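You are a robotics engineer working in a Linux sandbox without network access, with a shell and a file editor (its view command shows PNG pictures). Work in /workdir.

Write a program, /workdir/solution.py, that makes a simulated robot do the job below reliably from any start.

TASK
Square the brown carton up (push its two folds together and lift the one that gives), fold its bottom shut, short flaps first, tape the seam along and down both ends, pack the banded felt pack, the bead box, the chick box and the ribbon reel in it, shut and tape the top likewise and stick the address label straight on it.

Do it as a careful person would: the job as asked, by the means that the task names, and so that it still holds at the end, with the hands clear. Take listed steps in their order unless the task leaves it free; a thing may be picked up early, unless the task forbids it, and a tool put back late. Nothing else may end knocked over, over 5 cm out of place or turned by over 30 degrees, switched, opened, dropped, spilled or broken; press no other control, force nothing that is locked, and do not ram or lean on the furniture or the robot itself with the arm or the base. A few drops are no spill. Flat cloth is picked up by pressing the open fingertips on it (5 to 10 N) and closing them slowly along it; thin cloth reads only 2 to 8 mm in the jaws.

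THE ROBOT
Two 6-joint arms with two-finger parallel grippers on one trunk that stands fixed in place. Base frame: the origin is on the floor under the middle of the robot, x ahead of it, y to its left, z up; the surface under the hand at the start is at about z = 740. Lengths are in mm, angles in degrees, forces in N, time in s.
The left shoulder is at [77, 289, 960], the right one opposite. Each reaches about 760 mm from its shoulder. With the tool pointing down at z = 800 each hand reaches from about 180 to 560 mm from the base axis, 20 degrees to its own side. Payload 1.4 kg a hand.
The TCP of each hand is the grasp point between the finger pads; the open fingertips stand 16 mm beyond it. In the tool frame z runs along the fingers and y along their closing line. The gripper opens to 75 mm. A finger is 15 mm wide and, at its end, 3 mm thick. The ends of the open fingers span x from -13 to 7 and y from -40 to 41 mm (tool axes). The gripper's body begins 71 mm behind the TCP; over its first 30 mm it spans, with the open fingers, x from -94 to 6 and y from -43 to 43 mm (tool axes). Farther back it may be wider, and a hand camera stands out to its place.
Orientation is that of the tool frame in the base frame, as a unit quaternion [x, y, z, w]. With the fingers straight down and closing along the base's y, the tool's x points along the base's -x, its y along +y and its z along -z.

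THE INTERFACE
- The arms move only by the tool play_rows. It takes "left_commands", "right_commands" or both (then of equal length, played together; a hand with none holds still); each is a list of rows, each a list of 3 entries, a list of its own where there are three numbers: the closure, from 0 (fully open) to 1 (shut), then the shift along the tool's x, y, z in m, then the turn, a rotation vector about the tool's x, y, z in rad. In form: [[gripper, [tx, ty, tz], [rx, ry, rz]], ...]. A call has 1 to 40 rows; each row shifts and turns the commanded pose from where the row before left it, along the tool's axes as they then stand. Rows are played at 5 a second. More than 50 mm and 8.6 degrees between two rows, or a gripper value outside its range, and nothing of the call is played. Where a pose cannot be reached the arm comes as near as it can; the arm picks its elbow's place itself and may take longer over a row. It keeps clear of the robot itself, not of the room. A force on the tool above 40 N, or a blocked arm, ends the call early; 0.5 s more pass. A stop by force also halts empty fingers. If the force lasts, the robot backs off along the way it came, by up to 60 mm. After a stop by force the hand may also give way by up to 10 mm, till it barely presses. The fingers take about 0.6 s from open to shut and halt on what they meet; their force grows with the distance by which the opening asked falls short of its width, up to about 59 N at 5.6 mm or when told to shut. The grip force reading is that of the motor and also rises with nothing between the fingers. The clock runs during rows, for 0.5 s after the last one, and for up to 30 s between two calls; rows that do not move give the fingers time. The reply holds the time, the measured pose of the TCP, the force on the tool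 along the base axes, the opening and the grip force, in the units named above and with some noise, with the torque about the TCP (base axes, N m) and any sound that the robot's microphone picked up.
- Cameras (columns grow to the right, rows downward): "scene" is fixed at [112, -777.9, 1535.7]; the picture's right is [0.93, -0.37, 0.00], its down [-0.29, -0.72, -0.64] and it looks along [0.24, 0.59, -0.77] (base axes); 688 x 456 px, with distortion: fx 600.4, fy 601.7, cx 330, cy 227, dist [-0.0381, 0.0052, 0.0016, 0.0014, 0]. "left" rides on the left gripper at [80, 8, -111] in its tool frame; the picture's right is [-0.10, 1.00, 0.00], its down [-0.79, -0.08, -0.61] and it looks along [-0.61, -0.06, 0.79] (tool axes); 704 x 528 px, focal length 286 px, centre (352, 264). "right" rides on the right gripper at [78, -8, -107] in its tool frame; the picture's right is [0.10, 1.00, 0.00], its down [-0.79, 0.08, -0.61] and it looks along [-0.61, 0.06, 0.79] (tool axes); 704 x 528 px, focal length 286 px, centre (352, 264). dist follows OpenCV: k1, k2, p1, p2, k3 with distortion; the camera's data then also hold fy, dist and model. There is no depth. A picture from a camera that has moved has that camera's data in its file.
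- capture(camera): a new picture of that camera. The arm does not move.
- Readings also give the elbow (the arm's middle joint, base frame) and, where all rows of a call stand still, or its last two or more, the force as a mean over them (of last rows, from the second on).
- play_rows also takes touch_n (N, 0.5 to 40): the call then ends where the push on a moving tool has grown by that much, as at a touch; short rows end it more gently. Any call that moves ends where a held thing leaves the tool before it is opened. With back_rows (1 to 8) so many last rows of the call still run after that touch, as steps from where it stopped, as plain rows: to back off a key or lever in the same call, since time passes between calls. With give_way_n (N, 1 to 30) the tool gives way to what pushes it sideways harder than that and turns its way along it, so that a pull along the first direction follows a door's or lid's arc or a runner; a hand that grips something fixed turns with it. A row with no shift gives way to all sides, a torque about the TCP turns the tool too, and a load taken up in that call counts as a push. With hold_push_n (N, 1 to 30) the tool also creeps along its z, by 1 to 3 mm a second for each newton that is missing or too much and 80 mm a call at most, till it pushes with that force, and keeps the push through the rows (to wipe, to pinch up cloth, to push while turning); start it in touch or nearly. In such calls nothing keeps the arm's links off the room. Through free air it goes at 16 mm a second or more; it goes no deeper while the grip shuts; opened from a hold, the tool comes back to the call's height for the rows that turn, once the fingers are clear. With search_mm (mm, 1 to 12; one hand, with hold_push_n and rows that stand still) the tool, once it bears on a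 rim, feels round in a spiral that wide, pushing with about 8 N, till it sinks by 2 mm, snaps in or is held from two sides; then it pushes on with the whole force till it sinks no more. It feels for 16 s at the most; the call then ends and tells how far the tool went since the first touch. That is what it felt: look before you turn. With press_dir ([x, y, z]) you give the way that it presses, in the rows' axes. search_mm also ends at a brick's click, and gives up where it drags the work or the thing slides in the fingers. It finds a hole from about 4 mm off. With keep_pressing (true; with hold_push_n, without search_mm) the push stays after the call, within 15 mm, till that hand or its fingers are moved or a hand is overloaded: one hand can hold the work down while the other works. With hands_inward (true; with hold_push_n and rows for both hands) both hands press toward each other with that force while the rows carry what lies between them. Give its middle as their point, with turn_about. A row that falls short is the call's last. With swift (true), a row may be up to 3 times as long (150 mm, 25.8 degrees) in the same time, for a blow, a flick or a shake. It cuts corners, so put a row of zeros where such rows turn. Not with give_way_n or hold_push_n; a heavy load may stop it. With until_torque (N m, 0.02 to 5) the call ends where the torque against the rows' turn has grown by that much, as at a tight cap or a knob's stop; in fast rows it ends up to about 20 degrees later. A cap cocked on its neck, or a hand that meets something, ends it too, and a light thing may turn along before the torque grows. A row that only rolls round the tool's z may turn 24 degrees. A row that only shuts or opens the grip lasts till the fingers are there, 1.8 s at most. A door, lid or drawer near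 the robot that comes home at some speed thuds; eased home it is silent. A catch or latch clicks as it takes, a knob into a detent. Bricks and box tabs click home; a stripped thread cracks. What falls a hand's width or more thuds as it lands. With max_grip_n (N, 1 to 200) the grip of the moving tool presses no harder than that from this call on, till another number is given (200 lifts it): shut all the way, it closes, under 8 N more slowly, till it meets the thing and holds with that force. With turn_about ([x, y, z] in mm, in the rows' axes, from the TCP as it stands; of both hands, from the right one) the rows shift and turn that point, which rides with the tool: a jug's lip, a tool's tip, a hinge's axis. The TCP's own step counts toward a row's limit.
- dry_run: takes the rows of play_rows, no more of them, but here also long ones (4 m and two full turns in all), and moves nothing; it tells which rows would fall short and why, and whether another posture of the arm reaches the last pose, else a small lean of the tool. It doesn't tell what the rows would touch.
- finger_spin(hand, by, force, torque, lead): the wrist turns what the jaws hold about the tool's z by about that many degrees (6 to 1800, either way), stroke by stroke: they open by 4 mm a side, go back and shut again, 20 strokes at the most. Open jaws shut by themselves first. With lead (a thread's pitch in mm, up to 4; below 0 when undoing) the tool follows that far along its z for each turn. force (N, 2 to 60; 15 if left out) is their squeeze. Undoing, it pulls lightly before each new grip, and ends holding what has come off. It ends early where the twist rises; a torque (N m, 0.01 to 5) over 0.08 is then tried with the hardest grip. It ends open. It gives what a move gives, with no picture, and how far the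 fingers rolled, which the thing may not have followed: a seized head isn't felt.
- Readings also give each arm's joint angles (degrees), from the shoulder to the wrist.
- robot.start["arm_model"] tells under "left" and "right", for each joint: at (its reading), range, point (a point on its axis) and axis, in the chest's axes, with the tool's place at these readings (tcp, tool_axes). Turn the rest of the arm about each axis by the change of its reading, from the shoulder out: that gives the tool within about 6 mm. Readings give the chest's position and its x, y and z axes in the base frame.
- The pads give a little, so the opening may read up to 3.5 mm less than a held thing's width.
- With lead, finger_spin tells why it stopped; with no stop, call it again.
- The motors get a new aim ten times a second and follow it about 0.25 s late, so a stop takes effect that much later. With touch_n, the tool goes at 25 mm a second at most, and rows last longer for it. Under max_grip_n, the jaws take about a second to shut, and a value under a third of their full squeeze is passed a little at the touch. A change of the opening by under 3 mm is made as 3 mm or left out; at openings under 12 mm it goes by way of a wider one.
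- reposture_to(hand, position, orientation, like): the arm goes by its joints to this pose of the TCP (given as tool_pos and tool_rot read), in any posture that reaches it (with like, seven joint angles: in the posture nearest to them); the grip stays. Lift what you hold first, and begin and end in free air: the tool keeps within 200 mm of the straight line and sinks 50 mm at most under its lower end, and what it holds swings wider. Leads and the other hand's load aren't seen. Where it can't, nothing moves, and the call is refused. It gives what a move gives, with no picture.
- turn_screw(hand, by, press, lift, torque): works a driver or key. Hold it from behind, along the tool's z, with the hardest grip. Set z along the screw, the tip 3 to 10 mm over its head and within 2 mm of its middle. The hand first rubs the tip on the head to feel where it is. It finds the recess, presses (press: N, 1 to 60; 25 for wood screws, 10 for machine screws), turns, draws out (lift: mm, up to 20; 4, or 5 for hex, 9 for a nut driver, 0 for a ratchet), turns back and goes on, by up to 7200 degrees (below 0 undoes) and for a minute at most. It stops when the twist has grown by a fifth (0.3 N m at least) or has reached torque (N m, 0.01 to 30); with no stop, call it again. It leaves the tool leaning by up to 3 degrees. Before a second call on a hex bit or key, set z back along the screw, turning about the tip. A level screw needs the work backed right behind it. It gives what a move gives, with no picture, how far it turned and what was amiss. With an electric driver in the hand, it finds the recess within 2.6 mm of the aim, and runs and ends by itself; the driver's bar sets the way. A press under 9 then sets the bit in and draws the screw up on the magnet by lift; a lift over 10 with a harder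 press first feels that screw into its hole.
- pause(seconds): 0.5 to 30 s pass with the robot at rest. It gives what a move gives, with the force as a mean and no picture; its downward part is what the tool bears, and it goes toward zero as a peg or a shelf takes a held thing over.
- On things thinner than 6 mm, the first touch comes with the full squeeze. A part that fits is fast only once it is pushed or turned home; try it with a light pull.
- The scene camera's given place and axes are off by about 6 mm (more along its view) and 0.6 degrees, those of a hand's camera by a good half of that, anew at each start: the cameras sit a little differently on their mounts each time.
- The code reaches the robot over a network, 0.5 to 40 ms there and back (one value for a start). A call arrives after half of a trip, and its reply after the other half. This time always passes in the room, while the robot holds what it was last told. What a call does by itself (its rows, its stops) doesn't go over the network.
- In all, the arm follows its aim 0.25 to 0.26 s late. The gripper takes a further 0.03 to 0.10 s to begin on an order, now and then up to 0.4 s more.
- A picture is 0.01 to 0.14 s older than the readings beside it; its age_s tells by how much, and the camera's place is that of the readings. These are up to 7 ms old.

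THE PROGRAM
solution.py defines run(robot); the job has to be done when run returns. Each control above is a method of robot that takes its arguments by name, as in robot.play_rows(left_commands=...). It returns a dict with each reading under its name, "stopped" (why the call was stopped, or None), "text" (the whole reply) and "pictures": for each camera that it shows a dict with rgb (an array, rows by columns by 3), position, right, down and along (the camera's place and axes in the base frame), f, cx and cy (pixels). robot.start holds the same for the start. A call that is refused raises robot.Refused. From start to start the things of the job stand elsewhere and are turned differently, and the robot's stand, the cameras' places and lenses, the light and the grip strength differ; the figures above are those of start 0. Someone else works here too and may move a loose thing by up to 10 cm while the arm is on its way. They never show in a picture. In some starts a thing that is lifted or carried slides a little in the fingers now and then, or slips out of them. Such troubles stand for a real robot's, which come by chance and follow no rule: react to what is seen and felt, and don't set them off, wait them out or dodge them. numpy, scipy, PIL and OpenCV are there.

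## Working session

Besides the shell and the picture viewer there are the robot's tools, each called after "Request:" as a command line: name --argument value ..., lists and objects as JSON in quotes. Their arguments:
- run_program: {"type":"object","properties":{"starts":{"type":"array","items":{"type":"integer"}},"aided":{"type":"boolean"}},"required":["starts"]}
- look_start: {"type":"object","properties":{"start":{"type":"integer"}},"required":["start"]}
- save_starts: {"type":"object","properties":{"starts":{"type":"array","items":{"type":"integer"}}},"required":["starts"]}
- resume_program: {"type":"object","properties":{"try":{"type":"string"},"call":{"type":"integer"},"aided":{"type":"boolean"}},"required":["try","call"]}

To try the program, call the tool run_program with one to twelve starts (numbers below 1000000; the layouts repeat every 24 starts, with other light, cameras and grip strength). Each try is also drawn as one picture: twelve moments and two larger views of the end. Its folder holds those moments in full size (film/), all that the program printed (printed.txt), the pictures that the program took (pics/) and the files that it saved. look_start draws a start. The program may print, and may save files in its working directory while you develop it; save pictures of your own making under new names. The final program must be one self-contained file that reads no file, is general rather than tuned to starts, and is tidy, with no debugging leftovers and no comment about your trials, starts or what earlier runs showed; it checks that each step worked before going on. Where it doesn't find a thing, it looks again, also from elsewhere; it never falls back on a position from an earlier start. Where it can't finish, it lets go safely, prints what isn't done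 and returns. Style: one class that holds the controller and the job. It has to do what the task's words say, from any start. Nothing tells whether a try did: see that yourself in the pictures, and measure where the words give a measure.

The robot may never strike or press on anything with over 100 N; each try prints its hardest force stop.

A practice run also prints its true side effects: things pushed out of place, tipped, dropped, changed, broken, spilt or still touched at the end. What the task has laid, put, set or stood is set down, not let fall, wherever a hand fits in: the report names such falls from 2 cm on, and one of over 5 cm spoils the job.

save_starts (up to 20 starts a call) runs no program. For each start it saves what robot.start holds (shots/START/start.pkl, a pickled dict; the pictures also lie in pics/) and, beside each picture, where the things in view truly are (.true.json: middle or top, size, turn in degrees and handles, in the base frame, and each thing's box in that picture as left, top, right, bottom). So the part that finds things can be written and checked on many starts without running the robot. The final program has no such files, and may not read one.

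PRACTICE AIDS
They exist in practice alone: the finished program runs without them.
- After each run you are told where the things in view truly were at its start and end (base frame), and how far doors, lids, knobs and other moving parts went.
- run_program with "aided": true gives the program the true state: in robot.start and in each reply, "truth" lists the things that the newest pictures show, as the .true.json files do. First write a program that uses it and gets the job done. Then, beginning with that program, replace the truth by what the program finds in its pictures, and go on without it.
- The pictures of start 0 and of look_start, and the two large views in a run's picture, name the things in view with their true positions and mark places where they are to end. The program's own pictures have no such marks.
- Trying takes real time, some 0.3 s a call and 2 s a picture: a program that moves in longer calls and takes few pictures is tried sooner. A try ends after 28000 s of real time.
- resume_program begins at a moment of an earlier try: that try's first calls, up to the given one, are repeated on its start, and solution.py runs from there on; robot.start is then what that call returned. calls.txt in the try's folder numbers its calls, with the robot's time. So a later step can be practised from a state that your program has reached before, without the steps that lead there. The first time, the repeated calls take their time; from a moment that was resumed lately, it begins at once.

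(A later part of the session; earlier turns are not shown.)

```bash
cd /workdir; cat tj.py tg.py vw.py | cut -c1-250; sed -n 150,166p runs/125_start58/calls.txt | cut -c1-200
```

```text
"tj.py RUN START first last : right joints, aim-angles"
import sys; sys.path.insert(0,'/workdir')
from x3 import *
r,k,a,b=map(int,sys.argv[1:5])
for c in range(a,b+1):
    try: st=load_state(r,c,k)
    except Exception as e: continue
    g=Dev(None,None,at=1); g.__dict__.update(st); rd=g.reading
    print(c,'q',f0(g.angles('right')),'aim-q',f1(g.aim['right']-g.angles('right')),'F',f0(rd['right_force']),'M',f2(rd['right_moment']),rd.get('heard') or '',(rd.get('stopped') or '')[:30])
"tg.py RUN START a b hand name: tool vs a thing, call by call"
import sys; sys.path.insert(0,'/workdir')
from x3 import *
r,k,a,b=map(int,sys.argv[1:5]); h=sys.argv[5]; nm=sys.argv[6]
for c in range(a,b+1):
    try: st=load_state(r,c,k)
    except Exception as e: continue
    g=Dev(None,None,at=1); g.__dict__.update(st); rd=g.reading
    t=[t for n,t in g.T.items() if nm in n][0]
    if c==a: C,B=A(*t['centre']),turn(Z,t['yaw'])
    p,R=g.pose(h,None,TIP)
    print(c,'%.0f'%rd['t'],'tip',f0(B.T@(p-C)),'z',f2(B.T@R[:,2]),'y',f2(B.T@R[:,1]),'F',f0(B.T@g.push(h,TIP)),'w %.1f f %.1f'%(rd[h+'_grip_width'],rd[h+'_grip_force']),'thing',f0(B.T@(A(*t['centre'])-C)),'%.0f'%t['yaw'],f0(t['size']),rd.get('heard')
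"vw.py RUN START call call ... : sheet of views with the present models drawn"
import sys; sys.path.insert(0,'/workdir')
from per import *
d=glob.glob('/workdir/runs/%03d_start%s'%(int(sys.argv[1]),sys.argv[2]))[0]; I=[]
for c in sys.argv[3:]:
    c,*names=c.split(':'); c=int(c)
    D=pickle.load(open(d+'/v%03d.pkl'%c,'rb')); k=min(int(os.path.basename(f)[:-3]) for f in glob.glob(d+'/state/*.pk') if int(os.path.basename(f)[:-3])>=c+bool(names)*2 or f==max(glob.glob(d+'/state/*.pk'),key=lambda f:int(os.path.basename(f)[:-3]))
    g=Dev(None,None,at=1); g.__dict__.update(pickle.load(open(d+'/state/%d.pk'%k,'rb'))); v=View(D['hand'],D['q'],D['pic'],g.white[D['hand']])
    M={n.replace('_',' '):g.model(n.replace('_',' ')) for n in names}; im=draw(g,v,M,{n:(m['guess'],) for n,m in M.items()}); cv2.putText(im,str(c),(5,25),0,.8,(0,255,255),2); I.append(im)
sheet(I,min(len(I),3),scale=1 if len(I)<3 else .75)
150 300.1 s play_rows
151 300.1 s capture
152 300.2 s capture
153 302.6 s play_rows
154 308.5 s play_rows
155 308.5 s capture
156 311.7 s play_rows
157 313.0 s play_rows
158 320.4 s play_rows
159 321.5 s play_rows
160 323.1 s play_rows
161 325.7 s play_rows
162 325.7 s capture
163 325.8 s capture
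164 333.8 s play_rows
165 333.9 s capture
166 333.9 s capture
```

```bash
cd /workdir; cat > /tmp/a.py <<'E'
import sys; sys.path.insert(0,'/workdir')
from x3 import *
for c in list(range(154,162))+list(range(208,216)):
    try: st=load_state(125,c,58)
    except Exception as e: continue
    g=Dev(None,None,at=1); g.__dict__.update(st); rd=g.reading; h='left'
    p,R=g.pose(h)
    print(c,'tcp',f0(p),'z',f2(R[:,2]),'y',f2(R[:,1]),'F',f0(g.push(h,TIP)),'w %.1f f %.1f'%(rd[h+'_grip_width'],rd[h+'_grip_force']),rd.get('heard'),rd.get('stopped'),end=' '); g.show()
E
python3 /tmp/a.py; ls runs/125_start58/ | head -40
```

```text
154 tcp [254 -167 920] z [0.09 -0.97 -0.24] y [0.44 -0.17 0.88] F [-1 2 1] w 63.9 f 0.0 None None 154 308.5 BOX [351 -279 819] az68 x[-0.38 -0.93 0.00]z[0.93 -0.38 -0.00] rbf:1 rw:90
155 tcp [254 -167 920] z [0.09 -0.97 -0.24] y [0.44 -0.17 0.88] F [-0 1 0] w 63.9 f 0.0 None None 155 308.5 BOX [351 -279 819] az68 x[-0.38 -0.93 0.00]z[0.93 -0.38 -0.00] rbf:1 rw:90
156 tcp [265 -235 922] z [0.09 -0.97 -0.24] y [0.44 -0.18 0.88] F [-1 4 1] w 63.9 f 0.3 None None 156 311.7 BOX [351 -279 819] az68 x[-0.38 -0.93 0.00]z[0.93 -0.38 -0.00] rbf:1 rw:90
157 tcp [267 -239 936] z [0.10 -0.97 -0.20] y [0.40 -0.15 0.90] F [-2 5 0] w 2.7 f 49.3 None None 157 313.0 BOX [353 -282 826] az67 x[-0.40 -0.92 -0.00]z[0.91 -0.39 -0.11] bbf:-16 ftf:4 rbf:1 rw:88
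158 tcp [475 -107 1047] z [0.72 -0.62 -0.31] y [0.65 0.76 -0.02] F [2 -1 -6] w 2.7 f 50.1 None None 158 320.4 BOX [440 -174 929] az139 x[0.75 -0.65 0.14]z[0.25 0.07 -0.97] bbf:-12 btf:-3 ftf:1 rbf:1 rw:87
159 tcp [473 -105 1036] z [0.71 -0.62 -0.33] y [0.65 0.76 -0.02] F [2 -0 -6] w 29.6 f 0.1 None None 159 321.5 BOX [442 -174 925] az140 x[0.76 -0.64 0.10]z[0.22 0.11 -0.97] bbf:-10 btf:-1 ftf:1 rbf:1 rw:86
160 tcp [434 -68 1022] z [0.68 -0.58 -0.44] y [0.64 0.76 -0.02] F [-0 2 -1] w 29.6 f 0.1 None None 160 323.1 BOX [415 -154 934] az135 x[0.68 -0.67 0.30]z[0.37 -0.04 -0.93] bbf:-8 btf:-1 ftf:1 rbf:1 rw:84
161 tcp [429 -58 1033] z [0.11 -0.63 -0.77] y [0.12 0.78 -0.62] F [-0 1 -0] w 75.0 f 0.0 None None 161 325.7 BOX [427 -162 930] az134 x[0.69 -0.71 0.15]z[0.24 0.03 -0.97] bbf:-6 ftf:1 rbf:1 rw:82
208 tcp [203 -101 927] z [0.41 -0.86 -0.31] y [0.47 -0.10 0.88] F [0 0 0] w 63.9 f 0.1 None None 208 426.3 BOX [325 -193 818] az76 x[-0.24 -0.97 0.00]z[0.97 -0.24 0.00] bbf:-4 fbf:1 lbf:1 ltf:1 rbf:1 rw:82
209 tcp [203 -101 927] z [0.41 -0.86 -0.31] y [0.47 -0.10 0.88] F [0 0 0] w 63.9 f 0.1 None None 209 426.3 BOX [326 -193 818] az76 x[-0.24 -0.97 0.00]z[0.97 -0.24 0.00] bbf:-4 fbf:1 ftf:1 lbf:1 rbf:1 rw:82
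210 tcp [231 -161 922] z [0.41 -0.86 -0.32] y [0.46 -0.11 0.88] F [-0 1 -0] w 63.9 f 0.1 None None 210 429.5 BOX [326 -193 818] az76 x[-0.24 -0.97 0.00]z[0.97 -0.24 0.00] bbf:-4 fbf:1 ftf:1 lbf:1 rbf:1 rw:82
211 tcp [233 -165 937] z [0.42 -0.86 -0.28] y [0.43 -0.09 0.90] F [0 -1 -1] w 2.7 f 50.3 None None 211 430.8 BOX [323 -196 827] az75 x[-0.25 -0.97 0.00]z[0.96 -0.25 -0.12] bbf:-17 fbf:1 ftf:4 lbf:1 rbf:1 rw:80
212 tcp [473 -110 1032] z [0.64 -0.56 -0.52] y [0.65 0.76 -0.00] F [1 -0 -6] w 2.7 f 50.2 None None 212 437.8 BOX [440 -166 903] az139 x[0.76 -0.65 0.01]z[0.23 0.26 -0.94] bbf:-19 btf:-5 fbf:-2 ftf:1 lbf:1 rbf:1 rw:87
213 tcp [465 -103 1008] z [0.62 -0.53 -0.58] y [0.64 0.76 -0.02] F [0 1 -4] w 29.6 f 0.0 None None 213 438.9 BOX [452 -150 891] az139 x[0.76 -0.65 -0.05]z[0.26 0.38 -0.89] bbf:-7 btf:-1 fbf:-1 ftf:1 lbf:1 rbf:1 rw:87
214 tcp [433 -68 1007] z [0.57 -0.48 -0.67] y [0.64 0.77 -0.01] F [-1 2 2] w 29.8 f 0.2 None None 214 440.5 BOX [443 -123 886] az142 x[0.79 -0.62 0.00]z[0.31 0.39 -0.87] bbf:-7 btf:-1 fbf:-1 ftf:1 lbf:1 rbf:1 rw:87
215 tcp [428 -58 1028] z [0.12 -0.62 -0.78] y [0.13 0.79 -0.61] F [-1 1 1] w 74.5 f 0.1 None None 215 442.8 BOX [443 -123 886] az142 x[0.79 -0.62 0.00]z[0.31 0.39 -0.87] bbf:-6 btf:-1 fbf:-1 ftf:1 lbf:1 rbf:1 rw:87
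calls.txt
film
film.png
log.txt
pics
printed.txt
solution.py
state
v143.pkl
v144.pkl
v147.pkl
v151.pkl
v152.pkl
v155.pkl
v162.pkl
v163.pkl
v165.pkl
v166.pkl
v169.pkl
v173.pkl
v174.pkl
v181.pkl
v182.pkl
v185.pkl
v189.pkl
v190.pkl
v197.pkl
v198.pkl
v201.pkl
v205.pkl
v206.pkl
v209.pkl
v216.pkl
v217.pkl
v219.pkl
v220.pkl
v223.pkl
v225.pkl
v227.pkl
v229.pkl
```

```bash
cd /workdir; python3 vw.py 125 58 155 162 163 ; cat > /tmp/a.py <<'E'
import sys; sys.path.insert(0,'/workdir')
from x3 import *
for c in (136,144,158,161):
    st=load_state(125,c,58)
    g=Dev(None,None,at=1); g.__dict__.update(st); print(c,g.work,{n:f0(p) for n,p in g.places.items()})
    print({n:(f0(t['centre']),f0(t['size'])) for n,t in g.T.items() if 'carton' not in n and 'centre' in t and 'size' in t})
E
python3 /tmp/a.py
```

```text
Traceback (most recent call last):
  File "/tmp/a.py", line 4, in <module>
    st=load_state(125,c,58)
  File "/workdir/dev.py", line 14, in load_state
    return pickle.load(open(glob.glob('/workdir/runs/%03d_start%s/state/%d.pk'%(run,start,call))[0],'rb'))
                            ~~~~~~~~~~~~~~~~~~~~~~~~~~~~~~~~~~~~~~~~~~~~~~~~~~~~~~~~~~~~~~~~~~~~^^^
IndexError: list index out of range
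```

View /workdir/v/o.png

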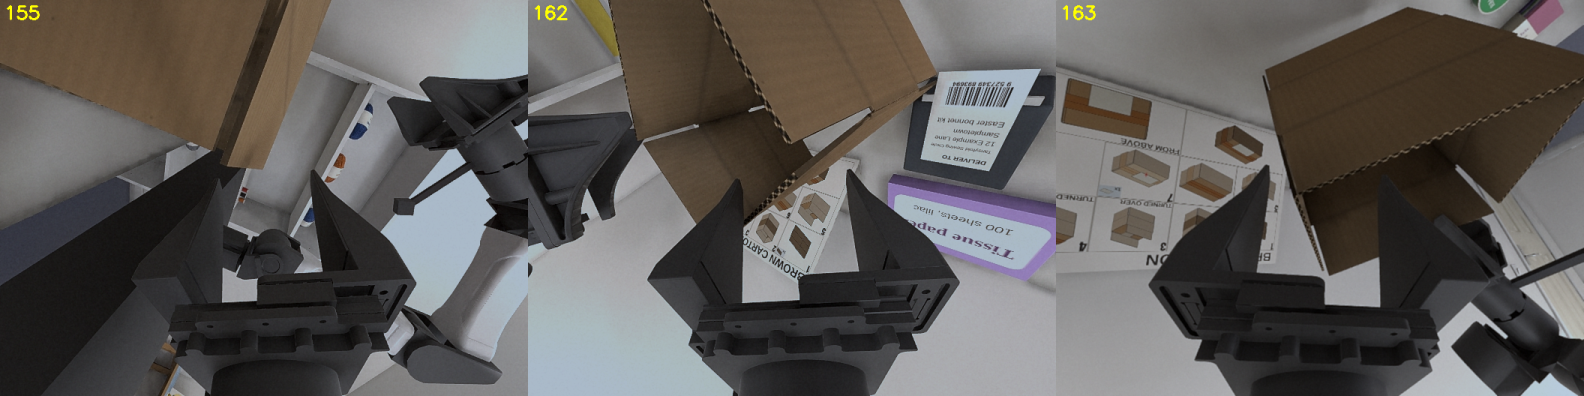

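```bash
cd /workdir; sed -i 's/(136,144/(144/' /tmp/a.py; python3 /tmp/a.py; ls runs/125_start58/film runs/125_start58/pics | head -30
```

```text
144 [ 415. -145.] {'flat carton': '[358 -250 -91]', 'gun': '[515 -696 8]', 'feeder': '[515 11 -90]', 'ribbon reel': '[245 -6 -3]', 'felt pack': '[255 107 2]', 'bead box': '[380 145 -90]', 'chick box': '[485 175 -90]'}
{'banded felt pack': ('[258 103 753]', '[111 53 26]'), 'bead box': ('[380 141 754]', '[70 45 28]'), 'chick box': ('[486 168 757]', '[85 40 35]'), 'ribbon reel': ('[247 -10 752]', '[54 54 24]'), 'address label': ('[488 5 815]', '[76 114 0]'), 'red tape gun': ('[367 -673 769]', '[307 125 58]'), 'label feeder': ('[514 5 777]', '[120 118 75]'), 'tissue paper ream': ('[728 40 755]', '[250 170 30]'), 'leaflet': ('[727 -370 873]', '[420 193 265]')}
158 [ 415. -145.] {'flat carton': '[358 -250 -91]', 'gun': '[515 -696 8]', 'feeder': '[515 11 -90]', 'ribbon reel': '[245 -6 -3]', 'felt pack': '[255 107 2]', 'bead box': '[380 145 -90]', 'chick box': '[485 175 -90]'}
{'banded felt pack': ('[258 103 753]', '[111 53 26]'), 'bead box': ('[380 141 754]', '[70 45 28]'), 'chick box': ('[486 168 757]', '[85 40 35]'), 'ribbon reel': ('[247 -10 752]', '[54 54 24]'), 'address label': ('[488 5 815]', '[76 114 0]'), 'red tape gun': ('[367 -673 769]', '[307 125 58]'), 'label feeder': ('[514 5 777]', '[120 118 75]'), 'tissue paper ream': ('[728 40 755]', '[250 170 30]'), 'leaflet': ('[727 -370 873]', '[420 193 265]')}
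161 [ 415. -145.] {'flat carton': '[358 -250 -91]', 'gun': '[515 -696 8]', 'feeder': '[515 11 -90]', 'ribbon reel': '[245 -6 -3]', 'felt pack': '[255 107 2]', 'bead box': '[380 145 -90]', 'chick box': '[485 175 -90]'}
{'banded felt pack': ('[258 103 753]', '[111 53 26]'), 'bead box': ('[380 141 754]', '[70 45 28]'), 'chick box': ('[486 168 757]', '[85 40 35]'), 'ribbon reel': ('[247 -10 752]', '[54 54 24]'), 'address label': ('[488 5 815]', '[76 114 0]'), 'red tape gun': ('[367 -673 769]', '[307 125 58]'), 'label feeder': ('[514 5 777]', '[120 118 75]'), 'tissue paper ream': ('[728 40 755]', '[250 170 30]'), 'leaflet': ('[727 -370 873]', '[420 193 265]')}
runs/125_start58/film:
00_270s.png
01_285s.png
02_320s.png
03_341s.png
04_360s.png
05_403s.png
06_426s.png
07_474s.png
08_500s.png
09_528s.png
10_593s.png
11_601s.png

runs/125_start58/pics:
166_right.json
166_right.png
173_left.json
173_left.png
174_right.json
174_right.png
178_right.json
178_right.png
183_left.json
183_left.png
184_right.json
184_right.png
187_left.json
187_left.png
195_left.json
```

View /workdir/runs/125_start58/film.png

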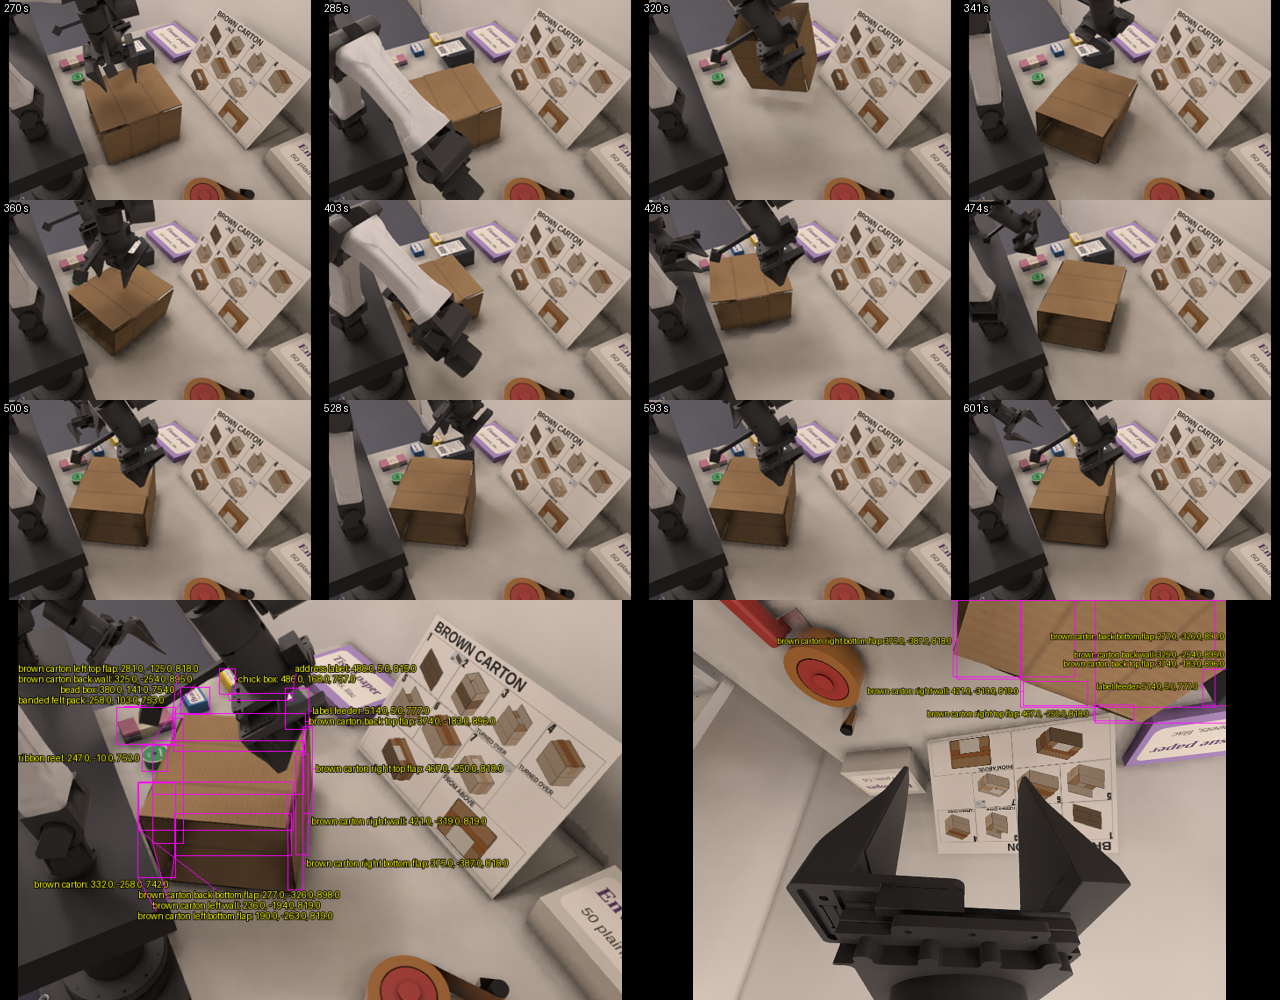

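```bash
cd /workdir; cat ed.py; python3 - <<'E'
from ed import *
sub(90,'''            self.attempt, self.cramped = attempt, isinstance(last, NoWay)
            try:''','''            self.attempt, self.cramped, last = attempt, isinstance(last, NoWay), None
            try:''')
sub(90,'''                ("stand it bottom up", lambda: self.stand_up(
                    standing(self.work + LAG, WORK_AZIMUTH, HALF_HEIGHT + FLAP + 3), (FLAP, FLAP), OUTSIDE), self.stands),
''','''                ("stand it bottom up", self.stand_bottom_up, self.stands),
''')
sub(90,'''                ("stand it top up", lambda: self.stand_up(
                    standing(PACKING[:2], PACKING[2] - 90, HALF_HEIGHT + 5), (FLAP, 2), CROSSWISE), self.stands),
''','''                ("stand it top up", self.stand_top_up, self.stands),
''')
sub(50,'''        if self.cramped and size is OUTSIDE:
            first_way(self.veer, (-1, 1))
        twist''','''        twist''')
sub(50,'''    def plan_squeeze(''','''    def stand_bottom_up(self):
        """Stand the open carton where it is to be shut, or so far short of that as its lower end needs to pass the feeder."""
        if self.cramped:
            first_way(self.veer, (-1, 1))
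        short = min(self.gap(["feeder"], [patch((*self.work, WORK_AZIMUTH), -140, 140, 130)]), 0)
        place = self.work + LAG + short * heading(WORK_AZIMUTH - 90)[:2]
        self.stand_up(standing(place, WORK_AZIMUTH, HALF_HEIGHT + FLAP + 3), (FLAP, FLAP), OUTSIDE)

    def stand_top_up(self):
        self.stand_up(standing(PACKING[:2], PACKING[2] - 90, HALF_HEIGHT + 5), (FLAP, 2), CROSSWISE)

    def plan_squeeze(''')
E
cat src/27_goods.py; cat > /tmp/a.py <<'E'
import sys; sys.path.insert(0,'/workdir')
from x3 import *
for k in range(24):
    try: g=Blind(k); g.survey(None)
    except Exception as e: print(k,'none',repr(e)[:50]); continue
    g.choose_work(WORK); w=g.work.copy(); s=g.gap(["feeder"], [patch((*g.work, WORK_AZIMUTH), -140, 140, 130)]); g.choose_work(TOP_WORK)
    print(k,f0(w),'%.0f'%s,f0(g.work),'feeder',f0(g.places['feeder']),'flat',f0(g.places['flat carton']),'gun',f0(g.places['gun']),'corner',f0(g.corner))
E
python3 /tmp/a.py
```

```text
def sub(f,*pairs):
    f='/workdir/src/'+[n for n in sorted(__import__('os').listdir('/workdir/src')) if n.startswith(str(f))][0] if isinstance(f,int) else f
    s=open(f).read()
    for a,b in zip(pairs[::2],pairs[1::2]):
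        assert a in s,(f,a); s=s.replace(a,b)
    open(f,'w').write(s)
def cut(f,a,b,new):
    f='/workdir/src/'+[n for n in sorted(__import__('os').listdir('/workdir/src')) if n.startswith(str(f))][0] if isinstance(f,int) else f
    s=open(f).read(); i=s.index(a); j=s.index(b,i+1) if b else len(s); open(f,'w').write(s[:i]+new+s[j:])


# The goods: half their sizes, and for each its side of the carton, how far out it lies and what it lies on.
GOODS = {"felt pack": vec(55.5, 26.5, 13), "bead box": vec(35, 22.5, 14), "chick box": vec(42.5, 20, 17.5),
         "ribbon reel": vec(27, 27, 12)}
STOWAGE = {"felt pack": (1, 31, None), "bead box": (1, 35, "felt pack"), "chick box": (-1, 37, None),
           "ribbon reel": (-1, 33, "chick box")}
FLOOR, MOST_LEAN, STORE = 7.0, 52, vec(370, 130)
DOWN = frame(-Z, X)


def filled(half):
    """Balls (x, y, z, radius) that fill a flat block."""
    reach = half[:2] - half[2]
    x, y = combinations(np.linspace(-reach[0], reach[0], 4), (-reach[1], reach[1]))
    return np.column_stack([x, y, 0 * x, 0 * x + half[2]])


def spins(half):
    """The turns after which a thing lies as before."""
    return np.arange(0, 360, 15 if half[0] == half[1] else 180)


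# The label: how far the fingertips reach on to it, how much its free part droops, and its place on the carton.
PINCH, DROOP, LABEL_SPOT = 14.0, 13.0, vec(0, -28, HALF_HEIGHT + CARD / 2)
LABEL_BALLS = np.array([(x, y, z, 22) for x in (-25, 25) for y, z in ((0, 40), (-12, 95), (12, 95))], float)


def label_knot(label, grips, pitch, place, blocks):
    """A knot at which the fingertips hold the label by its faces, at a place in its level axes; the jaws slope down."""
    centre, axes = label
    return dict(place=centre + apply(axes, place), axes=axes @ turn(X, -pitch) @ grips, blocks=blocks)
0 [425 -100] 4 [445 -115] feeder [518 106 -90] flat [300 -189 -86] gun [512 -606 6] corner [148 328]
1 [425 -100] 118 [445 -100] feeder [631 161 -90] flat [446 -100 -90] gun [627 -555 5] corner [264 384]
2 [415 -100] 104 [445 -100] feeder [598 152 -105] flat [370 -120 -75] gun [647 -484 30] corner [212 340]
3 [415 -130] -4 [435 -145] feeder [517 57 -90] flat [408 -252 -178] gun [510 -657 5] corner [148 284]
4 [425 -100] 81 [445 -100] feeder [643 84 -116] flat [430 -145 -99] gun [705 -552 17] corner [256 388]
5 [425 -100] 202 [445 -100] feeder [686 224 -90] flat [474 -164 -32] gun [661 -586 -17] corner [304 380]
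6 [425 -100] 98 [445 -130] feeder [641 116 -107] flat [526 -141 -83] gun [685 -604 -6] corner [248 336]
7 [425 -130] 65 [445 -130] feeder [661 36 -92] flat [375 -190 -67] gun [637 -552 3] corner [256 328]
8 [425 -115] 91 [445 -130] feeder [582 133 -115] flat [382 -252 -116] gun [602 -606 8] corner [192 336]
9 [425 -100] 101 [445 -100] feeder [584 170 -101] flat [422 -136 -112] gun [635 -490 25] corner [196 384]
10 [415 -145] -29 [435 -145] feeder [513 14 -89] flat [372 -269 -97] gun [515 -693 8] corner [144 236]
11 [425 -100] 145 [445 -100] feeder [675 159 -91] flat [439 -237 -5] gun [720 -501 8] corner [296 340]
12 [415 -145] -21 [435 -145] feeder [506 31 -89] flat [443 -227 -99] gun [545 -677 12] corner [160 232]
13 [425 -115] 91 [435 -115] feeder [565 165 -89] flat [383 -96 -90] gun [565 -549 5] corner [200 388]
14 [425 -100] 29 [435 -100] feeder [663 20 -90] flat [446 -241 -95] gun [665 -692 6] corner [296 240]
15 [425 -100] 65 [445 -100] feeder [685 39 -103] flat [510 -320 -101] gun [684 -735 4] corner [304 232]
16 [425 -130] 92 [445 -100] feeder [687 33 -117] flat [493 -270 -20] gun [716 -562 27] corner [304 280]
17 [415 -115] 138 [445 -100] feeder [629 179 -64] flat [551 -207 -140] gun [668 -565 28] corner [260 332]
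18 [425 -100] 18 [445 -100] feeder [540 96 -104] flat [373 -201 -84] gun [529 -567 25] corner [144 332]
19 [425 -100] 181 [445 -100] feeder [701 179 -97] flat [506 -78 -93] gun [685 -473 14] corner [304 456]
20 [425 -115] 38 [445 -130] feeder [622 51 -90] flat [437 -280 -91] gun [613 -662 5] corner [252 276]
21 [425 -100] 36 [445 -100] feeder [571 110 -84] flat [396 -183 -85] gun [516 -650 -17] corner [200 332]
22 [425 -100] 56 [445 -100] feeder [634 78 -90] flat [436 -311 -94] gun [614 -697 -1] corner [240 284]
23 [425 -100] 57 [445 -100] feeder [638 91 -64] flat [570 -205 -120] gun [671 -606 -4] corner [264 288]
```

```bash
cd /workdir; export OMP_NUM_THREADS=1 OPENBLAS_NUM_THREADS=1; (python3 /tmp/m1.py 10 15 18 > /tmp/o1 2>&1 &  python3 /tmp/m1.py 12 23 3 > /tmp/o2 2>&1; wait); cat /tmp/o1 /tmp/o2 | cut -c1-400; cp drv_all.py solution.py
```

```text
Trouble while trying to stand it bottom up: the hands find no way to the carton.
10 OK W [ 435. -145.] flat[372 -269 -97] bead[380 145 -90] chick[485 175 -90] ribbon[260 -5 30] flat[350 -240 -90] felt[400 -40 -20] bead[370 -40 -45] chick[370 -40 -45] t 915 cpu 51
15 OK W [ 445. -100.] flat[510 -320 -101] chick[365 -635 -30] bead[365 25 30] bead[485 190 0] flat[410 -140 -90] felt[400 -40 -20] bead[400 -40 5] t 853 cpu 44
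18 OK W [ 445. -100.] flat[373 -201 -84] felt[455 250 0] flat[350 -140 -90] felt[400 -40 30] bead[400 -40 30] ribbon[400 -40 -20] t 803 cpu 43
12 OK W [ 435. -145.] flat[443 -227 -99] bead[245 175 -90] ribbon[485 175 0] flat[350 -240 -96] felt[370 -40 -45] bead[400 -40 -70] ribbon[370 -40 -20] t 847 cpu 40
23 OK W [ 445. -100.] flat[570 -205 -120] bead[440 85 -30] chick[545 220 -90] flat[410 -140 -96] felt[400 -40 30] chick[400 -40 30] t 823 cpu 39
3 OK W [ 435. -145.] flat[408 -252 -178] chick[485 220 -90] flat[403 -218 -133] flat[370 -215 -90] felt[370 -40 -20] bead[370 -70 5] chick[370 -40 -20] t 859 cpu 43
```

Request:
run_program --starts '[82,84,87,75,80,90,91,92,95,73,74,76]' --aided true

```text
start 82: the program ran to its end; ended at 1328 s after 710 calls; force stops 0; side effects: none; picture: runs/126_start82/film.png
truly, at the start (base frame, mm): banded felt pack middle [258.0, 103.0, 753.0], turned -178.0 degrees; brown carton inside top [333.0, -271.0, 818.0], turned -98.0 degrees; bead box middle [517.0, -132.0, 754.0], turned 26.0 degrees; chick box middle [393.0, -88.0, 757.0], turned -112.0 degrees; ribbon reel middle [366.0, 30.0, 752.0], turned -42.0 degrees; address label middle [488.0, 5.0, 815.0], turned -90.0 degrees; brown carton front bottom flap middle [289.0, -265.0, 742.0], turned to 0.0 degrees (shut 90.0, open 0.0); brown carton left bottom flap middle [297.0, -231.0, 748.0], turned to 0.0 degrees (shut 90.0, open 0.0); brown carton left wall middle [379.0, -242.0, 748.0], turned to 2.0 degrees (shut 90.0, open 0.0); brown carton back bottom flap middle [269.0, -414.0, 751.0], turned to 0.0 degrees (shut 90.0, open 0.0); brown carton back wall middle [354.0, -425.0, 751.0], turned to 178.0 degrees (shut 90.0, open 0.0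); brown carton front top flap middle [460.0, -288.0, 742.0], turned to 0.0 degrees (shut 90.0, open 0.0); brown carton left top flap middle [461.0, -253.0, 748.0], turned to 0.0 degrees (shut 90.0, open 0.0); brown carton right bottom flap middle [268.0, -449.0, 744.0], turned to -0.0 degrees (shut 90.0, open 0.0); brown carton right wall middle [350.0, -460.0, 744.0], turned to 2.0 degrees (shut 90.0, open 0.0); brown carton back top flap middle [440.0, -437.0, 751.0], turned to 0.0 degrees (shut 90.0, open 0.0)
truly, at the end (base frame, mm): brown carton middle [378.0, -214.0, 790.0], turned 142.0 degrees; address label middle [415.0, -166.0, 840.0], turned -130.0 degrees; brown carton front top flap middle [401.0, -184.0, 838.0], turned to 90.2 degrees (shut 90.0, open 0.0); brown carton left top flap middle [484.0, -198.0, 834.0], turned to 89.9 degrees (shut 90.0, open 0.0); brown carton left wall middle [514.0, -222.0, 790.0], turned to 90.7 degrees (shut 90.0, open 0.0); brown carton right top flap middle [367.0, -109.0, 834.0], turned to 91.0 degrees (shut 90.0, open 0.0); brown carton back top flap middle [450.0, -124.0, 838.0], turned to 90.2 degrees (shut 90.0, open 0.0); red tape gun middle [360.0, -678.0, 769.0], turned 6.0 degrees; brown carton right wall middle [337.0, -86.0, 790.0], turned to 90.7 degrees (shut 90.0, open 0.0); brown carton right bottom flap middle [367.0, -109.0, 746.0], turned to 89.7 degrees (shut 90.0, open 0.0); brown carton back wall middle [473.0, -94.0, 790.0], turned to 89.3 degrees (shut 90.0, open 0.0); leaflet middle [727.0, -370.0, 873.0], turned -90.0 degrees
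truly, parts that move: brown carton front bottom flap turns from 90 (shut) to 0 (open) degrees: 0 at the start, -2.7 to 90.3 on the way, 90 at the end; brown carton left bottom flap turns from 90 (shut) to 0 (open) degrees: 0 at the start, 0 to 147.1 on the way, 89.7 at the end; brown carton left wall turns from 90 (shut) to 0 (open) degrees: 2 at the start, 2 to 135 on the way, 90.7 at the end; brown carton back bottom flap turns from 90 (shut) to 0 (open) degrees: 0 at the start, -14.7 to 90.3 on the way, 89.9 at the end; brown carton back wall turns from 90 (shut) to 0 (open) degrees: 178 at the start, 45 to 178 on the way, 89.3 at the end; brown carton front top flap turns from 90 (shut) to 0 (open) degrees: 0 at the start, -0.5 to 90.4 on the way, 90.2 at the end; brown carton left top flap turns from 90 (shut) to 0 (open) degrees: 0 at the start, -12.9 to 146.3 on the way, 89.9 at the end; brown carton right bottom flap turns from 90 (shut) to 0 (open) degrees: -0 at the start, -0 to 147.7 on the way, 89.7 at the end

start 84: the program ran to its end; ended at 1180 s after 645 calls; force stops 0; side effects: none; picture: runs/126_start84/film.png
truly, at the start (base frame, mm): brown carton middle [434.0, -232.0, 742.0], turned -99.0 degrees; banded felt pack middle [359.0, 135.0, 753.0], turned -78.0 degrees; brown carton inside top [393.0, -225.0, 818.0], turned -99.0 degrees; bead box middle [245.0, -118.0, 754.0], turned 112.0 degrees; ribbon reel middle [374.0, -50.0, 752.0], turned 134.0 degrees; address label middle [467.0, 25.0, 815.0], turned -89.0 degrees; brown carton back bottom flap middle [325.0, -366.0, 751.0], turned to 0.0 degrees (shut 90.0, open 0.0); brown carton front bottom flap middle [349.0, -218.0, 742.0], turned to 0.0 degrees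 (shut 90.0, open 0.0); brown carton back wall middle [410.0, -380.0, 751.0], turned to 178.0 degrees (shut 90.0, open 0.0); brown carton left bottom flap middle [358.0, -184.0, 748.0], turned to 0.0 degrees (shut 90.0, open 0.0); brown carton left wall middle [440.0, -197.0, 748.0], turned to 2.0 degrees (shut 90.0, open 0.0); brown carton back top flap middle [495.0, -393.0, 751.0], turned to 0.0 degrees (shut 90.0, open 0.0); brown carton front top flap middle [519.0, -245.0, 742.0], turned to 0.0 degrees (shut 90.0, open 0.0); brown carton left top flap middle [521.0, -210.0, 748.0], turned to 0.0 degrees (shut 90.0, open 0.0); leaflet middle [706.0, -342.0, 873.0], turned -96.0 degrees; label feeder middle [493.0, 25.0, 777.0], turned -89.0 degrees
truly, at the end (base frame, mm): brown carton middle [369.0, -216.0, 790.0], turned 141.0 degrees; address label middle [401.0, -175.0, 840.0], turned -129.0 degrees; brown carton front top flap middle [394.0, -186.0, 838.0], turned to 90.2 degrees (shut 90.0, open 0.0); brown carton left top flap middle [472.0, -202.0, 834.0], turned to 89.9 degrees (shut 90.0, open 0.0); brown carton left wall middle [502.0, -225.0, 790.0], turned to 87.6 degrees (shut 90.0, open 0.0); brown carton back top flap middle [438.0, -122.0, 838.0], turned to 90.1 degrees (shut 90.0, open 0.0); brown carton right top flap middle [359.0, -106.0, 834.0], turned to 89.9 degrees (shut 90.0, open 0.0); red tape gun middle [395.0, -668.0, 769.0], turned 11.0 degrees; brown carton right wall middle [329.0, -83.0, 790.0], turned to 87.6 degrees (shut 90.0, open 0.0); brown carton back wall middle [462.0, -93.0, 790.0], turned to 92.4 degrees (shut 90.0, open 0.0); brown carton right bottom flap middle [359.0, -107.0, 745.0], turned to 89.7 degrees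 (shut 90.0, open 0.0); leaflet middle [706.0, -342.0, 873.0], turned -96.0 degrees
truly, parts that move: brown carton back bottom flap turns from 90 (shut) to 0 (open) degrees: 0 at the start, -16.8 to 90.3 on the way, 90 at the end; brown carton front bottom flap turns from 90 (shut) to 0 (open) degrees: 0 at the start, -0.7 to 90.4 on the way, 90 at the end; brown carton back wall turns from 90 (shut) to 0 (open) degrees: 178 at the start, 45 to 178 on the way, 92.4 at the end; brown carton left bottom flap turns from 90 (shut) to 0 (open) degrees: 0 at the start, 0 to 151.1 on the way, 89.7 at the end; brown carton left wall turns from 90 (shut) to 0 (open) degrees: 2 at the start, 2 to 135 on the way, 87.6 at the end; brown carton back top flap turns from 90 (shut) to 0 (open) degrees: 0 at the start, -0.1 to 90.3 on the way, 90.1 at the end; brown carton front top flap turns from 90 (shut) to 0 (open) degrees: 0 at the start, -1 to 90.3 on the way, 90.2 at the end; brown carton left top flap turns from 90 (shut) to 0 (open) degrees: 0 at the start, -10.3 to 146.7 on the way, 89.9 at the end

start 87: the program ran to its end; ended at 1095 s after 628 calls; force stops 0; side effects: none; picture: runs/126_start87/film.png
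truly, at the start (base frame, mm): brown carton middle [504.0, -326.0, 742.0], turned -101.0 degrees; banded felt pack middle [522.0, 56.0, 753.0], turned 160.0 degrees; brown carton inside top [463.0, -317.0, 818.0], turned -101.0 degrees; bead box middle [429.0, -54.0, 754.0], turned 8.0 degrees; chick box middle [573.0, -135.0, 757.0], turned 174.0 degrees; ribbon reel middle [362.0, 141.0, 752.0], turned 72.0 degrees; address label middle [652.0, 41.0, 815.0], turned -103.0 degrees; brown carton left bottom flap middle [430.0, -275.0, 748.0], turned to 0.0 degrees (shut 90.0, open 0.0); brown carton front bottom flap middle [419.0, -308.0, 742.0], turned to 0.0 degrees (shut 90.0, open 0.0); brown carton left wall middle [511.0, -291.0, 748.0], turned to 2.0 degrees (shut 90.0, open 0.0); brown carton back bottom flap middle [390.0, -455.0, 751.0], turned to 0.0 degrees (shut 90.0, open 0.0); brown carton left top flap middle [592.0, -307.0, 748.0], turned to 0.0 degrees (shut 90.0, open 0.0); brown carton back wall middle [474.0, -472.0, 751.0], turned to 178.0 degrees (shut 90.0, open 0.0); brown carton front top flap middle [589.0, -343.0, 742.0], turned to 0.0 degrees (shut 90.0, open 0.0); brown carton back top flap middle [559.0, -490.0, 751.0], turned to 0.0 degrees (shut 90.0, open 0.0)
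truly, at the end (base frame, mm): brown carton middle [388.0, -162.0, 790.0], turned 141.0 degrees; address label middle [417.0, -123.0, 840.0], turned -129.0 degrees; brown carton front top flap middle [412.0, -132.0, 838.0], turned to 90.2 degrees (shut 90.0, open 0.0); brown carton left top flap middle [492.0, -148.0, 834.0], turned to 89.9 degrees (shut 90.0, open 0.0); brown carton left wall middle [522.0, -171.0, 790.0], turned to 88.3 degrees (shut 90.0, open 0.0); brown carton back top flap middle [458.0, -69.0, 838.0], turned to 90.1 degrees (shut 90.0, open 0.0); brown carton right top flap middle [378.0, -53.0, 833.0], turned to 92.3 degrees (shut 90.0, open 0.0); brown carton right wall middle [348.0, -30.0, 790.0], turned to 88.3 degrees (shut 90.0, open 0.0)
truly, parts that move: brown carton left bottom flap turns from 90 (shut) to 0 (open) degrees: 0 at the start, 0 to 150.6 on the way, 89.7 at the end; brown carton front bottom flap turns from 90 (shut) to 0 (open) degrees: 0 at the start, -1.1 to 90.4 on the way, 90 at the end; brown carton left wall turns from 90 (shut) to 0 (open) degrees: 2 at the start, 2 to 135 on the way, 88.3 at the end; brown carton back bottom flap turns from 90 (shut) to 0 (open) degrees: 0 at the start, -17.3 to 90.3 on the way, 89.9 at the end; brown carton left top flap turns from 90 (shut) to 0 (open) degrees: 0 at the start, -13 to 146.3 on the way, 89.9 at the end; brown carton back wall turns from 90 (shut) to 0 (open) degrees: 178 at the start, 45 to 178 on the way, 91.7 at the end; brown carton front top flap turns from 90 (shut) to 0 (open) degrees: 0 at the start, -0.7 to 90.4 on the way, 90.2 at the end; brown carton back top flap turns from 90 (shut) to 0 (open) degrees: 0 at the start, 0 to 90.3 on the way, 90.1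 at the end

start 75: the program ran to its end; ended at 1114 s after 592 calls; force stops 0; side effects: none; picture: runs/126_start75/film.png
truly, at the start (base frame, mm): banded felt pack middle [374.0, 183.0, 753.0], turned 85.0 degrees; brown carton inside top [409.0, -212.0, 818.0], turned -178.0 degrees; bead box middle [194.0, 177.0, 754.0], turned 4.0 degrees; chick box middle [331.0, -30.0, 757.0], turned 91.0 degrees; ribbon reel middle [252.0, -7.0, 752.0], turned 90.0 degrees; address label middle [488.0, 55.0, 815.0], turned -90.0 degrees; brown carton back bottom flap middle [258.0, -172.0, 751.0], turned to 0.0 degrees (shut 90.0, open 0.0); brown carton back wall middle [261.0, -258.0, 751.0], turned to 178.0 degrees (shut 90.0, open 0.0); brown carton front bottom flap middle [408.0, -167.0, 742.0], turned to 0.0 degrees (shut 90.0, open 0.0); brown carton left bottom flap middle [443.0, -170.0, 748.0], turned to 0.0 degrees (shut 90.0, open 0.0); brown carton back top flap middle [263.0, -344.0, 751.0], turned to 0.0 degrees (shut 90.0, open 0.0); brown carton left wall middle [446.0, -253.0, 748.0], turned to 2.0 degrees (shut 90.0, open 0.0); label feeder middle [514.0, 55.0, 777.0], turned -90.0 degrees; brown carton front top flap middle [413.0, -340.0, 742.0], turned to 0.0 degrees (shut 90.0, open 0.0); brown carton left top flap middle [448.0, -335.0, 748.0], turned to 0.0 degrees (shut 90.0, open 0.0)
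truly, at the end (base frame, mm): brown carton middle [386.0, -213.0, 790.0], turned 140.0 degrees; address label middle [414.0, -173.0, 840.0], turned -129.0 degrees; brown carton front top flap middle [410.0, -183.0, 838.0], turned to 90.2 degrees (shut 90.0, open 0.0); brown carton left top flap middle [490.0, -200.0, 834.0], turned to 89.9 degrees (shut 90.0, open 0.0); red tape gun middle [363.0, -621.0, 769.0], turned 5.0 degrees; brown carton left wall middle [520.0, -224.0, 790.0], turned to 89.0 degrees (shut 90.0, open 0.0); brown carton right top flap middle [377.0, -105.0, 834.0], turned to 89.9 degrees (shut 90.0, open 0.0); brown carton back top flap middle [457.0, -122.0, 838.0], turned to 89.9 degrees (shut 90.0, open 0.0); brown carton right wall middle [347.0, -81.0, 790.0], turned to 89.0 degrees (shut 90.0, open 0.0); brown carton back wall middle [482.0, -93.0, 790.0], turned to 91.0 degrees (shut 90.0, open 0.0); leaflet middle [727.0, -320.0, 873.0], turned -90.0 degrees
truly, parts that move: brown carton back bottom flap turns from 90 (shut) to 0 (open) degrees: 0 at the start, -17.3 to 90.1 on the way, 89.9 at the end; brown carton back wall turns from 90 (shut) to 0 (open) degrees: 178 at the start, 45 to 178 on the way, 91 at the end; brown carton front bottom flap turns from 90 (shut) to 0 (open) degrees: 0 at the start, -4 to 90.3 on the way, 89.9 at the end; brown carton left bottom flap turns from 90 (shut) to 0 (open) degrees: 0 at the start, 0 to 146.7 on the way, 89.7 at the end; brown carton back top flap turns from 90 (shut) to 0 (open) degrees: 0 at the start, 0 to 90.1 on the way, 89.9 at the end; brown carton left wall turns from 90 (shut) to 0 (open) degrees: 2 at the start, 2 to 135 on the way, 89 at the end; brown carton front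 top flap turns from 90 (shut) to 0 (open) degrees: 0 at the start, -0.2 to 90.3 on the way, 90.2 at the end; brown carton left top flap turns from 90 (shut) to 0 (open) degrees: 0 at the start, -12.9 to 147 on the way, 89.9 at the end

start 80: the program ran to its end; ended at 1432 s after 781 calls; force stops 1, the hardest at 41 N; side effects: none; picture: runs/126_start80/film.png
truly, at the start (base frame, mm): brown carton middle [389.0, -260.0, 742.0], turned -116.0 degrees; banded felt pack middle [285.0, 208.0, 753.0], turned 165.0 degrees; brown carton inside top [351.0, -241.0, 818.0], turned -116.0 degrees; bead box middle [245.0, 56.0, 754.0], turned -61.0 degrees; chick box middle [441.0, 57.0, 757.0], turned -123.0 degrees; ribbon reel middle [299.0, -43.0, 752.0], turned 27.0 degrees; address label middle [562.0, 138.0, 815.0], turned -115.0 degrees; brown carton left wall middle [405.0, -229.0, 748.0], turned to 2.0 degrees (shut 90.0, open 0.0); brown carton left bottom flap middle [331.0, -192.0, 748.0], turned to 0.0 degrees (shut 90.0, open 0.0); brown carton front bottom flap middle [312.0, -222.0, 742.0], turned to 0.0 degrees (shut 90.0, open 0.0); brown carton left top flap middle [479.0, -265.0, 748.0], turned to 0.0 degrees (shut 90.0, open 0.0); brown carton back wall middle [322.0, -394.0, 751.0], turned to 178.0 degrees (shut 90.0, open 0.0); brown carton front top flap middle [466.0, -299.0, 742.0], turned to 0.0 degrees (shut 90.0, open 0.0); brown carton back bottom flap middle [245.0, -356.0, 751.0], turned to 0.0 degrees (shut 90.0, open 0.0); brown carton back top flap middle [400.0, -433.0, 751.0], turned to 0.0 degrees (shut 90.0, open 0.0); red tape gun middle [463.0, -586.0, 769.0], turned 8.0 degrees
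truly, at the end (base frame, mm): brown carton middle [394.0, -167.0, 790.0], turned 140.0 degrees; address label middle [414.0, -127.0, 840.0], turned -131.0 degrees; brown carton front top flap middle [418.0, -137.0, 838.0], turned to 90.2 degrees (shut 90.0, open 0.0); brown carton left top flap middle [499.0, -155.0, 834.0], turned to 89.9 degrees (shut 90.0, open 0.0); red tape gun middle [459.0, -587.0, 769.0], turned 8.0 degrees; brown carton left wall middle [529.0, -179.0, 790.0], turned to 89.7 degrees (shut 90.0, open 0.0); brown carton right top flap middle [386.0, -60.0, 834.0], turned to 90.4 degrees (shut 90.0, open 0.0); brown carton back top flap middle [467.0, -78.0, 838.0], turned to 89.8 degrees (shut 90.0, open 0.0); brown carton right wall middle [357.0, -36.0, 790.0], turned to 89.7 degrees (shut 90.0, open 0.0)
truly, parts that move: brown carton left wall turns from 90 (shut) to 0 (open) degrees: 2 at the start, 2 to 135 on the way, 89.7 at the end; brown carton left bottom flap turns from 90 (shut) to 0 (open) degrees: 0 at the start, 0 to 144 on the way, 89.7 at the end; brown carton front bottom flap turns from 90 (shut) to 0 (open) degrees: 0 at the start, -1.8 to 90.3 on the way, 89.9 at the end; brown carton left top flap turns from 90 (shut) to 0 (open) degrees: 0 at the start, -12.7 to 144.9 on the way, 89.9 at the end; brown carton back wall turns from 90 (shut) to 0 (open) degrees: 178 at the start, 45 to 178 on the way, 90.3 at the end; brown carton front top flap turns from 90 (shut) to 0 (open) degrees: 0 at the start, -1.5 to 90.4 on the way, 90.2 at the end; brown carton back bottom flap turns from 90 (shut) to 0 (open) degrees: 0 at the start, -19 to 90.3 on the way, 89.9 at the end; brown carton back top flap turns from 90 (shut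) to 0 (open) degrees: 0 at the start, 0 to 90.3 on the way, 89.8 at the end

start 90: the program ran to its end; ended at 1132 s after 629 calls; force stops 0; side effects: none; picture: runs/126_start90/film.png
truly, at the start (base frame, mm): brown carton middle [377.0, -207.0, 742.0], turned -84.0 degrees; banded felt pack middle [361.0, 54.0, 753.0], turned -86.0 degrees; brown carton inside top [335.0, -211.0, 818.0], turned -84.0 degrees; bead box middle [220.0, 243.0, 754.0], turned 93.0 degrees; chick box middle [263.0, 48.0, 757.0], turned 44.0 degrees; ribbon reel middle [311.0, 202.0, 752.0], turned 116.0 degrees; address label middle [516.0, 98.0, 815.0], turned -104.0 degrees; brown carton left bottom flap middle [291.0, -180.0, 748.0], turned to 0.0 degrees (shut 90.0, open 0.0); brown carton front bottom flap middle [291.0, -216.0, 742.0], turned to 0.0 degrees (shut 90.0, open 0.0); brown carton left wall middle [373.0, -172.0, 748.0], turned to 2.0 degrees (shut 90.0, open 0.0); brown carton left top flap middle [455.0, -164.0, 748.0], turned to 0.0 degrees (shut 90.0, open 0.0); brown carton front top flap middle [462.0, -199.0, 742.0], turned to 0.0 degrees (shut 90.0, open 0.0); brown carton back bottom flap middle [305.0, -365.0, 751.0], turned to 0.0 degrees (shut 90.0, open 0.0); label feeder middle [541.0, 91.0, 777.0], turned -104.0 degrees; brown carton back wall middle [391.0, -356.0, 751.0], turned to 178.0 degrees (shut 90.0, open 0.0); brown carton back top flap middle [477.0, -348.0, 751.0], turned to 0.0 degrees (shut 90.0, open 0.0)
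truly, at the end (base frame, mm): brown carton middle [393.0, -170.0, 790.0], turned 140.0 degrees; address label middle [425.0, -134.0, 841.0], turned -130.0 degrees; brown carton front top flap middle [417.0, -141.0, 838.0], turned to 90.2 degrees (shut 90.0, open 0.0); red tape gun middle [375.0, -600.0, 769.0], turned 21.0 degrees; brown carton left top flap middle [498.0, -158.0, 834.0], turned to 89.9 degrees (shut 90.0, open 0.0); brown carton left wall middle [528.0, -183.0, 790.0], turned to 89.6 degrees (shut 90.0, open 0.0); brown carton right top flap middle [385.0, -64.0, 833.0], turned to 91.3 degrees (shut 90.0, open 0.0); brown carton back top flap middle [466.0, -81.0, 838.0], turned to 90.0 degrees (shut 90.0, open 0.0); leaflet middle [701.0, -276.0, 873.0], turned -98.0 degrees; brown carton right wall middle [356.0, -39.0, 790.0], turned to 89.6 degrees (shut 90.0, open 0.0)
truly, parts that move: brown carton left bottom flap turns from 90 (shut) to 0 (open) degrees: 0 at the start, 0 to 149.3 on the way, 89.7 at the end; brown carton front bottom flap turns from 90 (shut) to 0 (open) degrees: 0 at the start, -0.2 to 90.4 on the way, 90 at the end; brown carton left wall turns from 90 (shut) to 0 (open) degrees: 2 at the start, 2 to 135 on the way, 89.6 at the end; brown carton left top flap turns from 90 (shut) to 0 (open) degrees: 0 at the start, -12.5 to 144.3 on the way, 89.9 at the end; brown carton front top flap turns from 90 (shut) to 0 (open) degrees: 0 at the start, -0.2 to 90.4 on the way, 90.2 at the end; brown carton back bottom flap turns from 90 (shut) to 0 (open) degrees: 0 at the start, -17.5 to 90.3 on the way, 89.9 at the end; brown carton back wall turns from 90 (shut) to 0 (open) degrees: 178 at the start, 45 to 178 on the way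, 90.4 at the end; brown carton back top flap turns from 90 (shut) to 0 (open) degrees: 0 at the start, 0 to 90.2 on the way, 90 at the end

start 91: the program ran to its end; ended at 1093 s after 602 calls; force stops 0; side effects: none; picture: runs/126_start91/film.png
truly, at the start (base frame, mm): brown carton middle [503.0, -85.0, 742.0], turned -94.0 degrees; banded felt pack middle [486.0, 285.0, 753.0], turned -82.0 degrees; brown carton inside top [461.0, -82.0, 818.0], turned -94.0 degrees; bead box middle [377.0, 92.0, 754.0], turned 120.0 degrees; chick box middle [356.0, 211.0, 757.0], turned 140.0 degrees; ribbon reel middle [369.0, 346.0, 752.0], turned 164.0 degrees; address label middle [669.0, 175.0, 815.0], turned -98.0 degrees; brown carton front bottom flap middle [417.0, -79.0, 742.0], turned to 0.0 degrees (shut 90.0, open 0.0); brown carton left bottom flap middle [423.0, -45.0, 748.0], turned to 0.0 degrees (shut 90.0, open 0.0); brown carton back bottom flap middle [408.0, -229.0, 751.0], turned to 0.0 degrees (shut 90.0, open 0.0); brown carton left wall middle [505.0, -50.0, 748.0], turned to 2.0 degrees (shut 90.0, open 0.0); brown carton back wall middle [494.0, -234.0, 751.0], turned to 178.0 degrees (shut 90.0, open 0.0); brown carton left top flap middle [588.0, -55.0, 748.0], turned to 0.0 degrees (shut 90.0, open 0.0); brown carton front top flap middle [589.0, -90.0, 742.0], turned to 0.0 degrees (shut 90.0, open 0.0); brown carton back top flap middle [580.0, -240.0, 751.0], turned to 0.0 degrees (shut 90.0, open 0.0)
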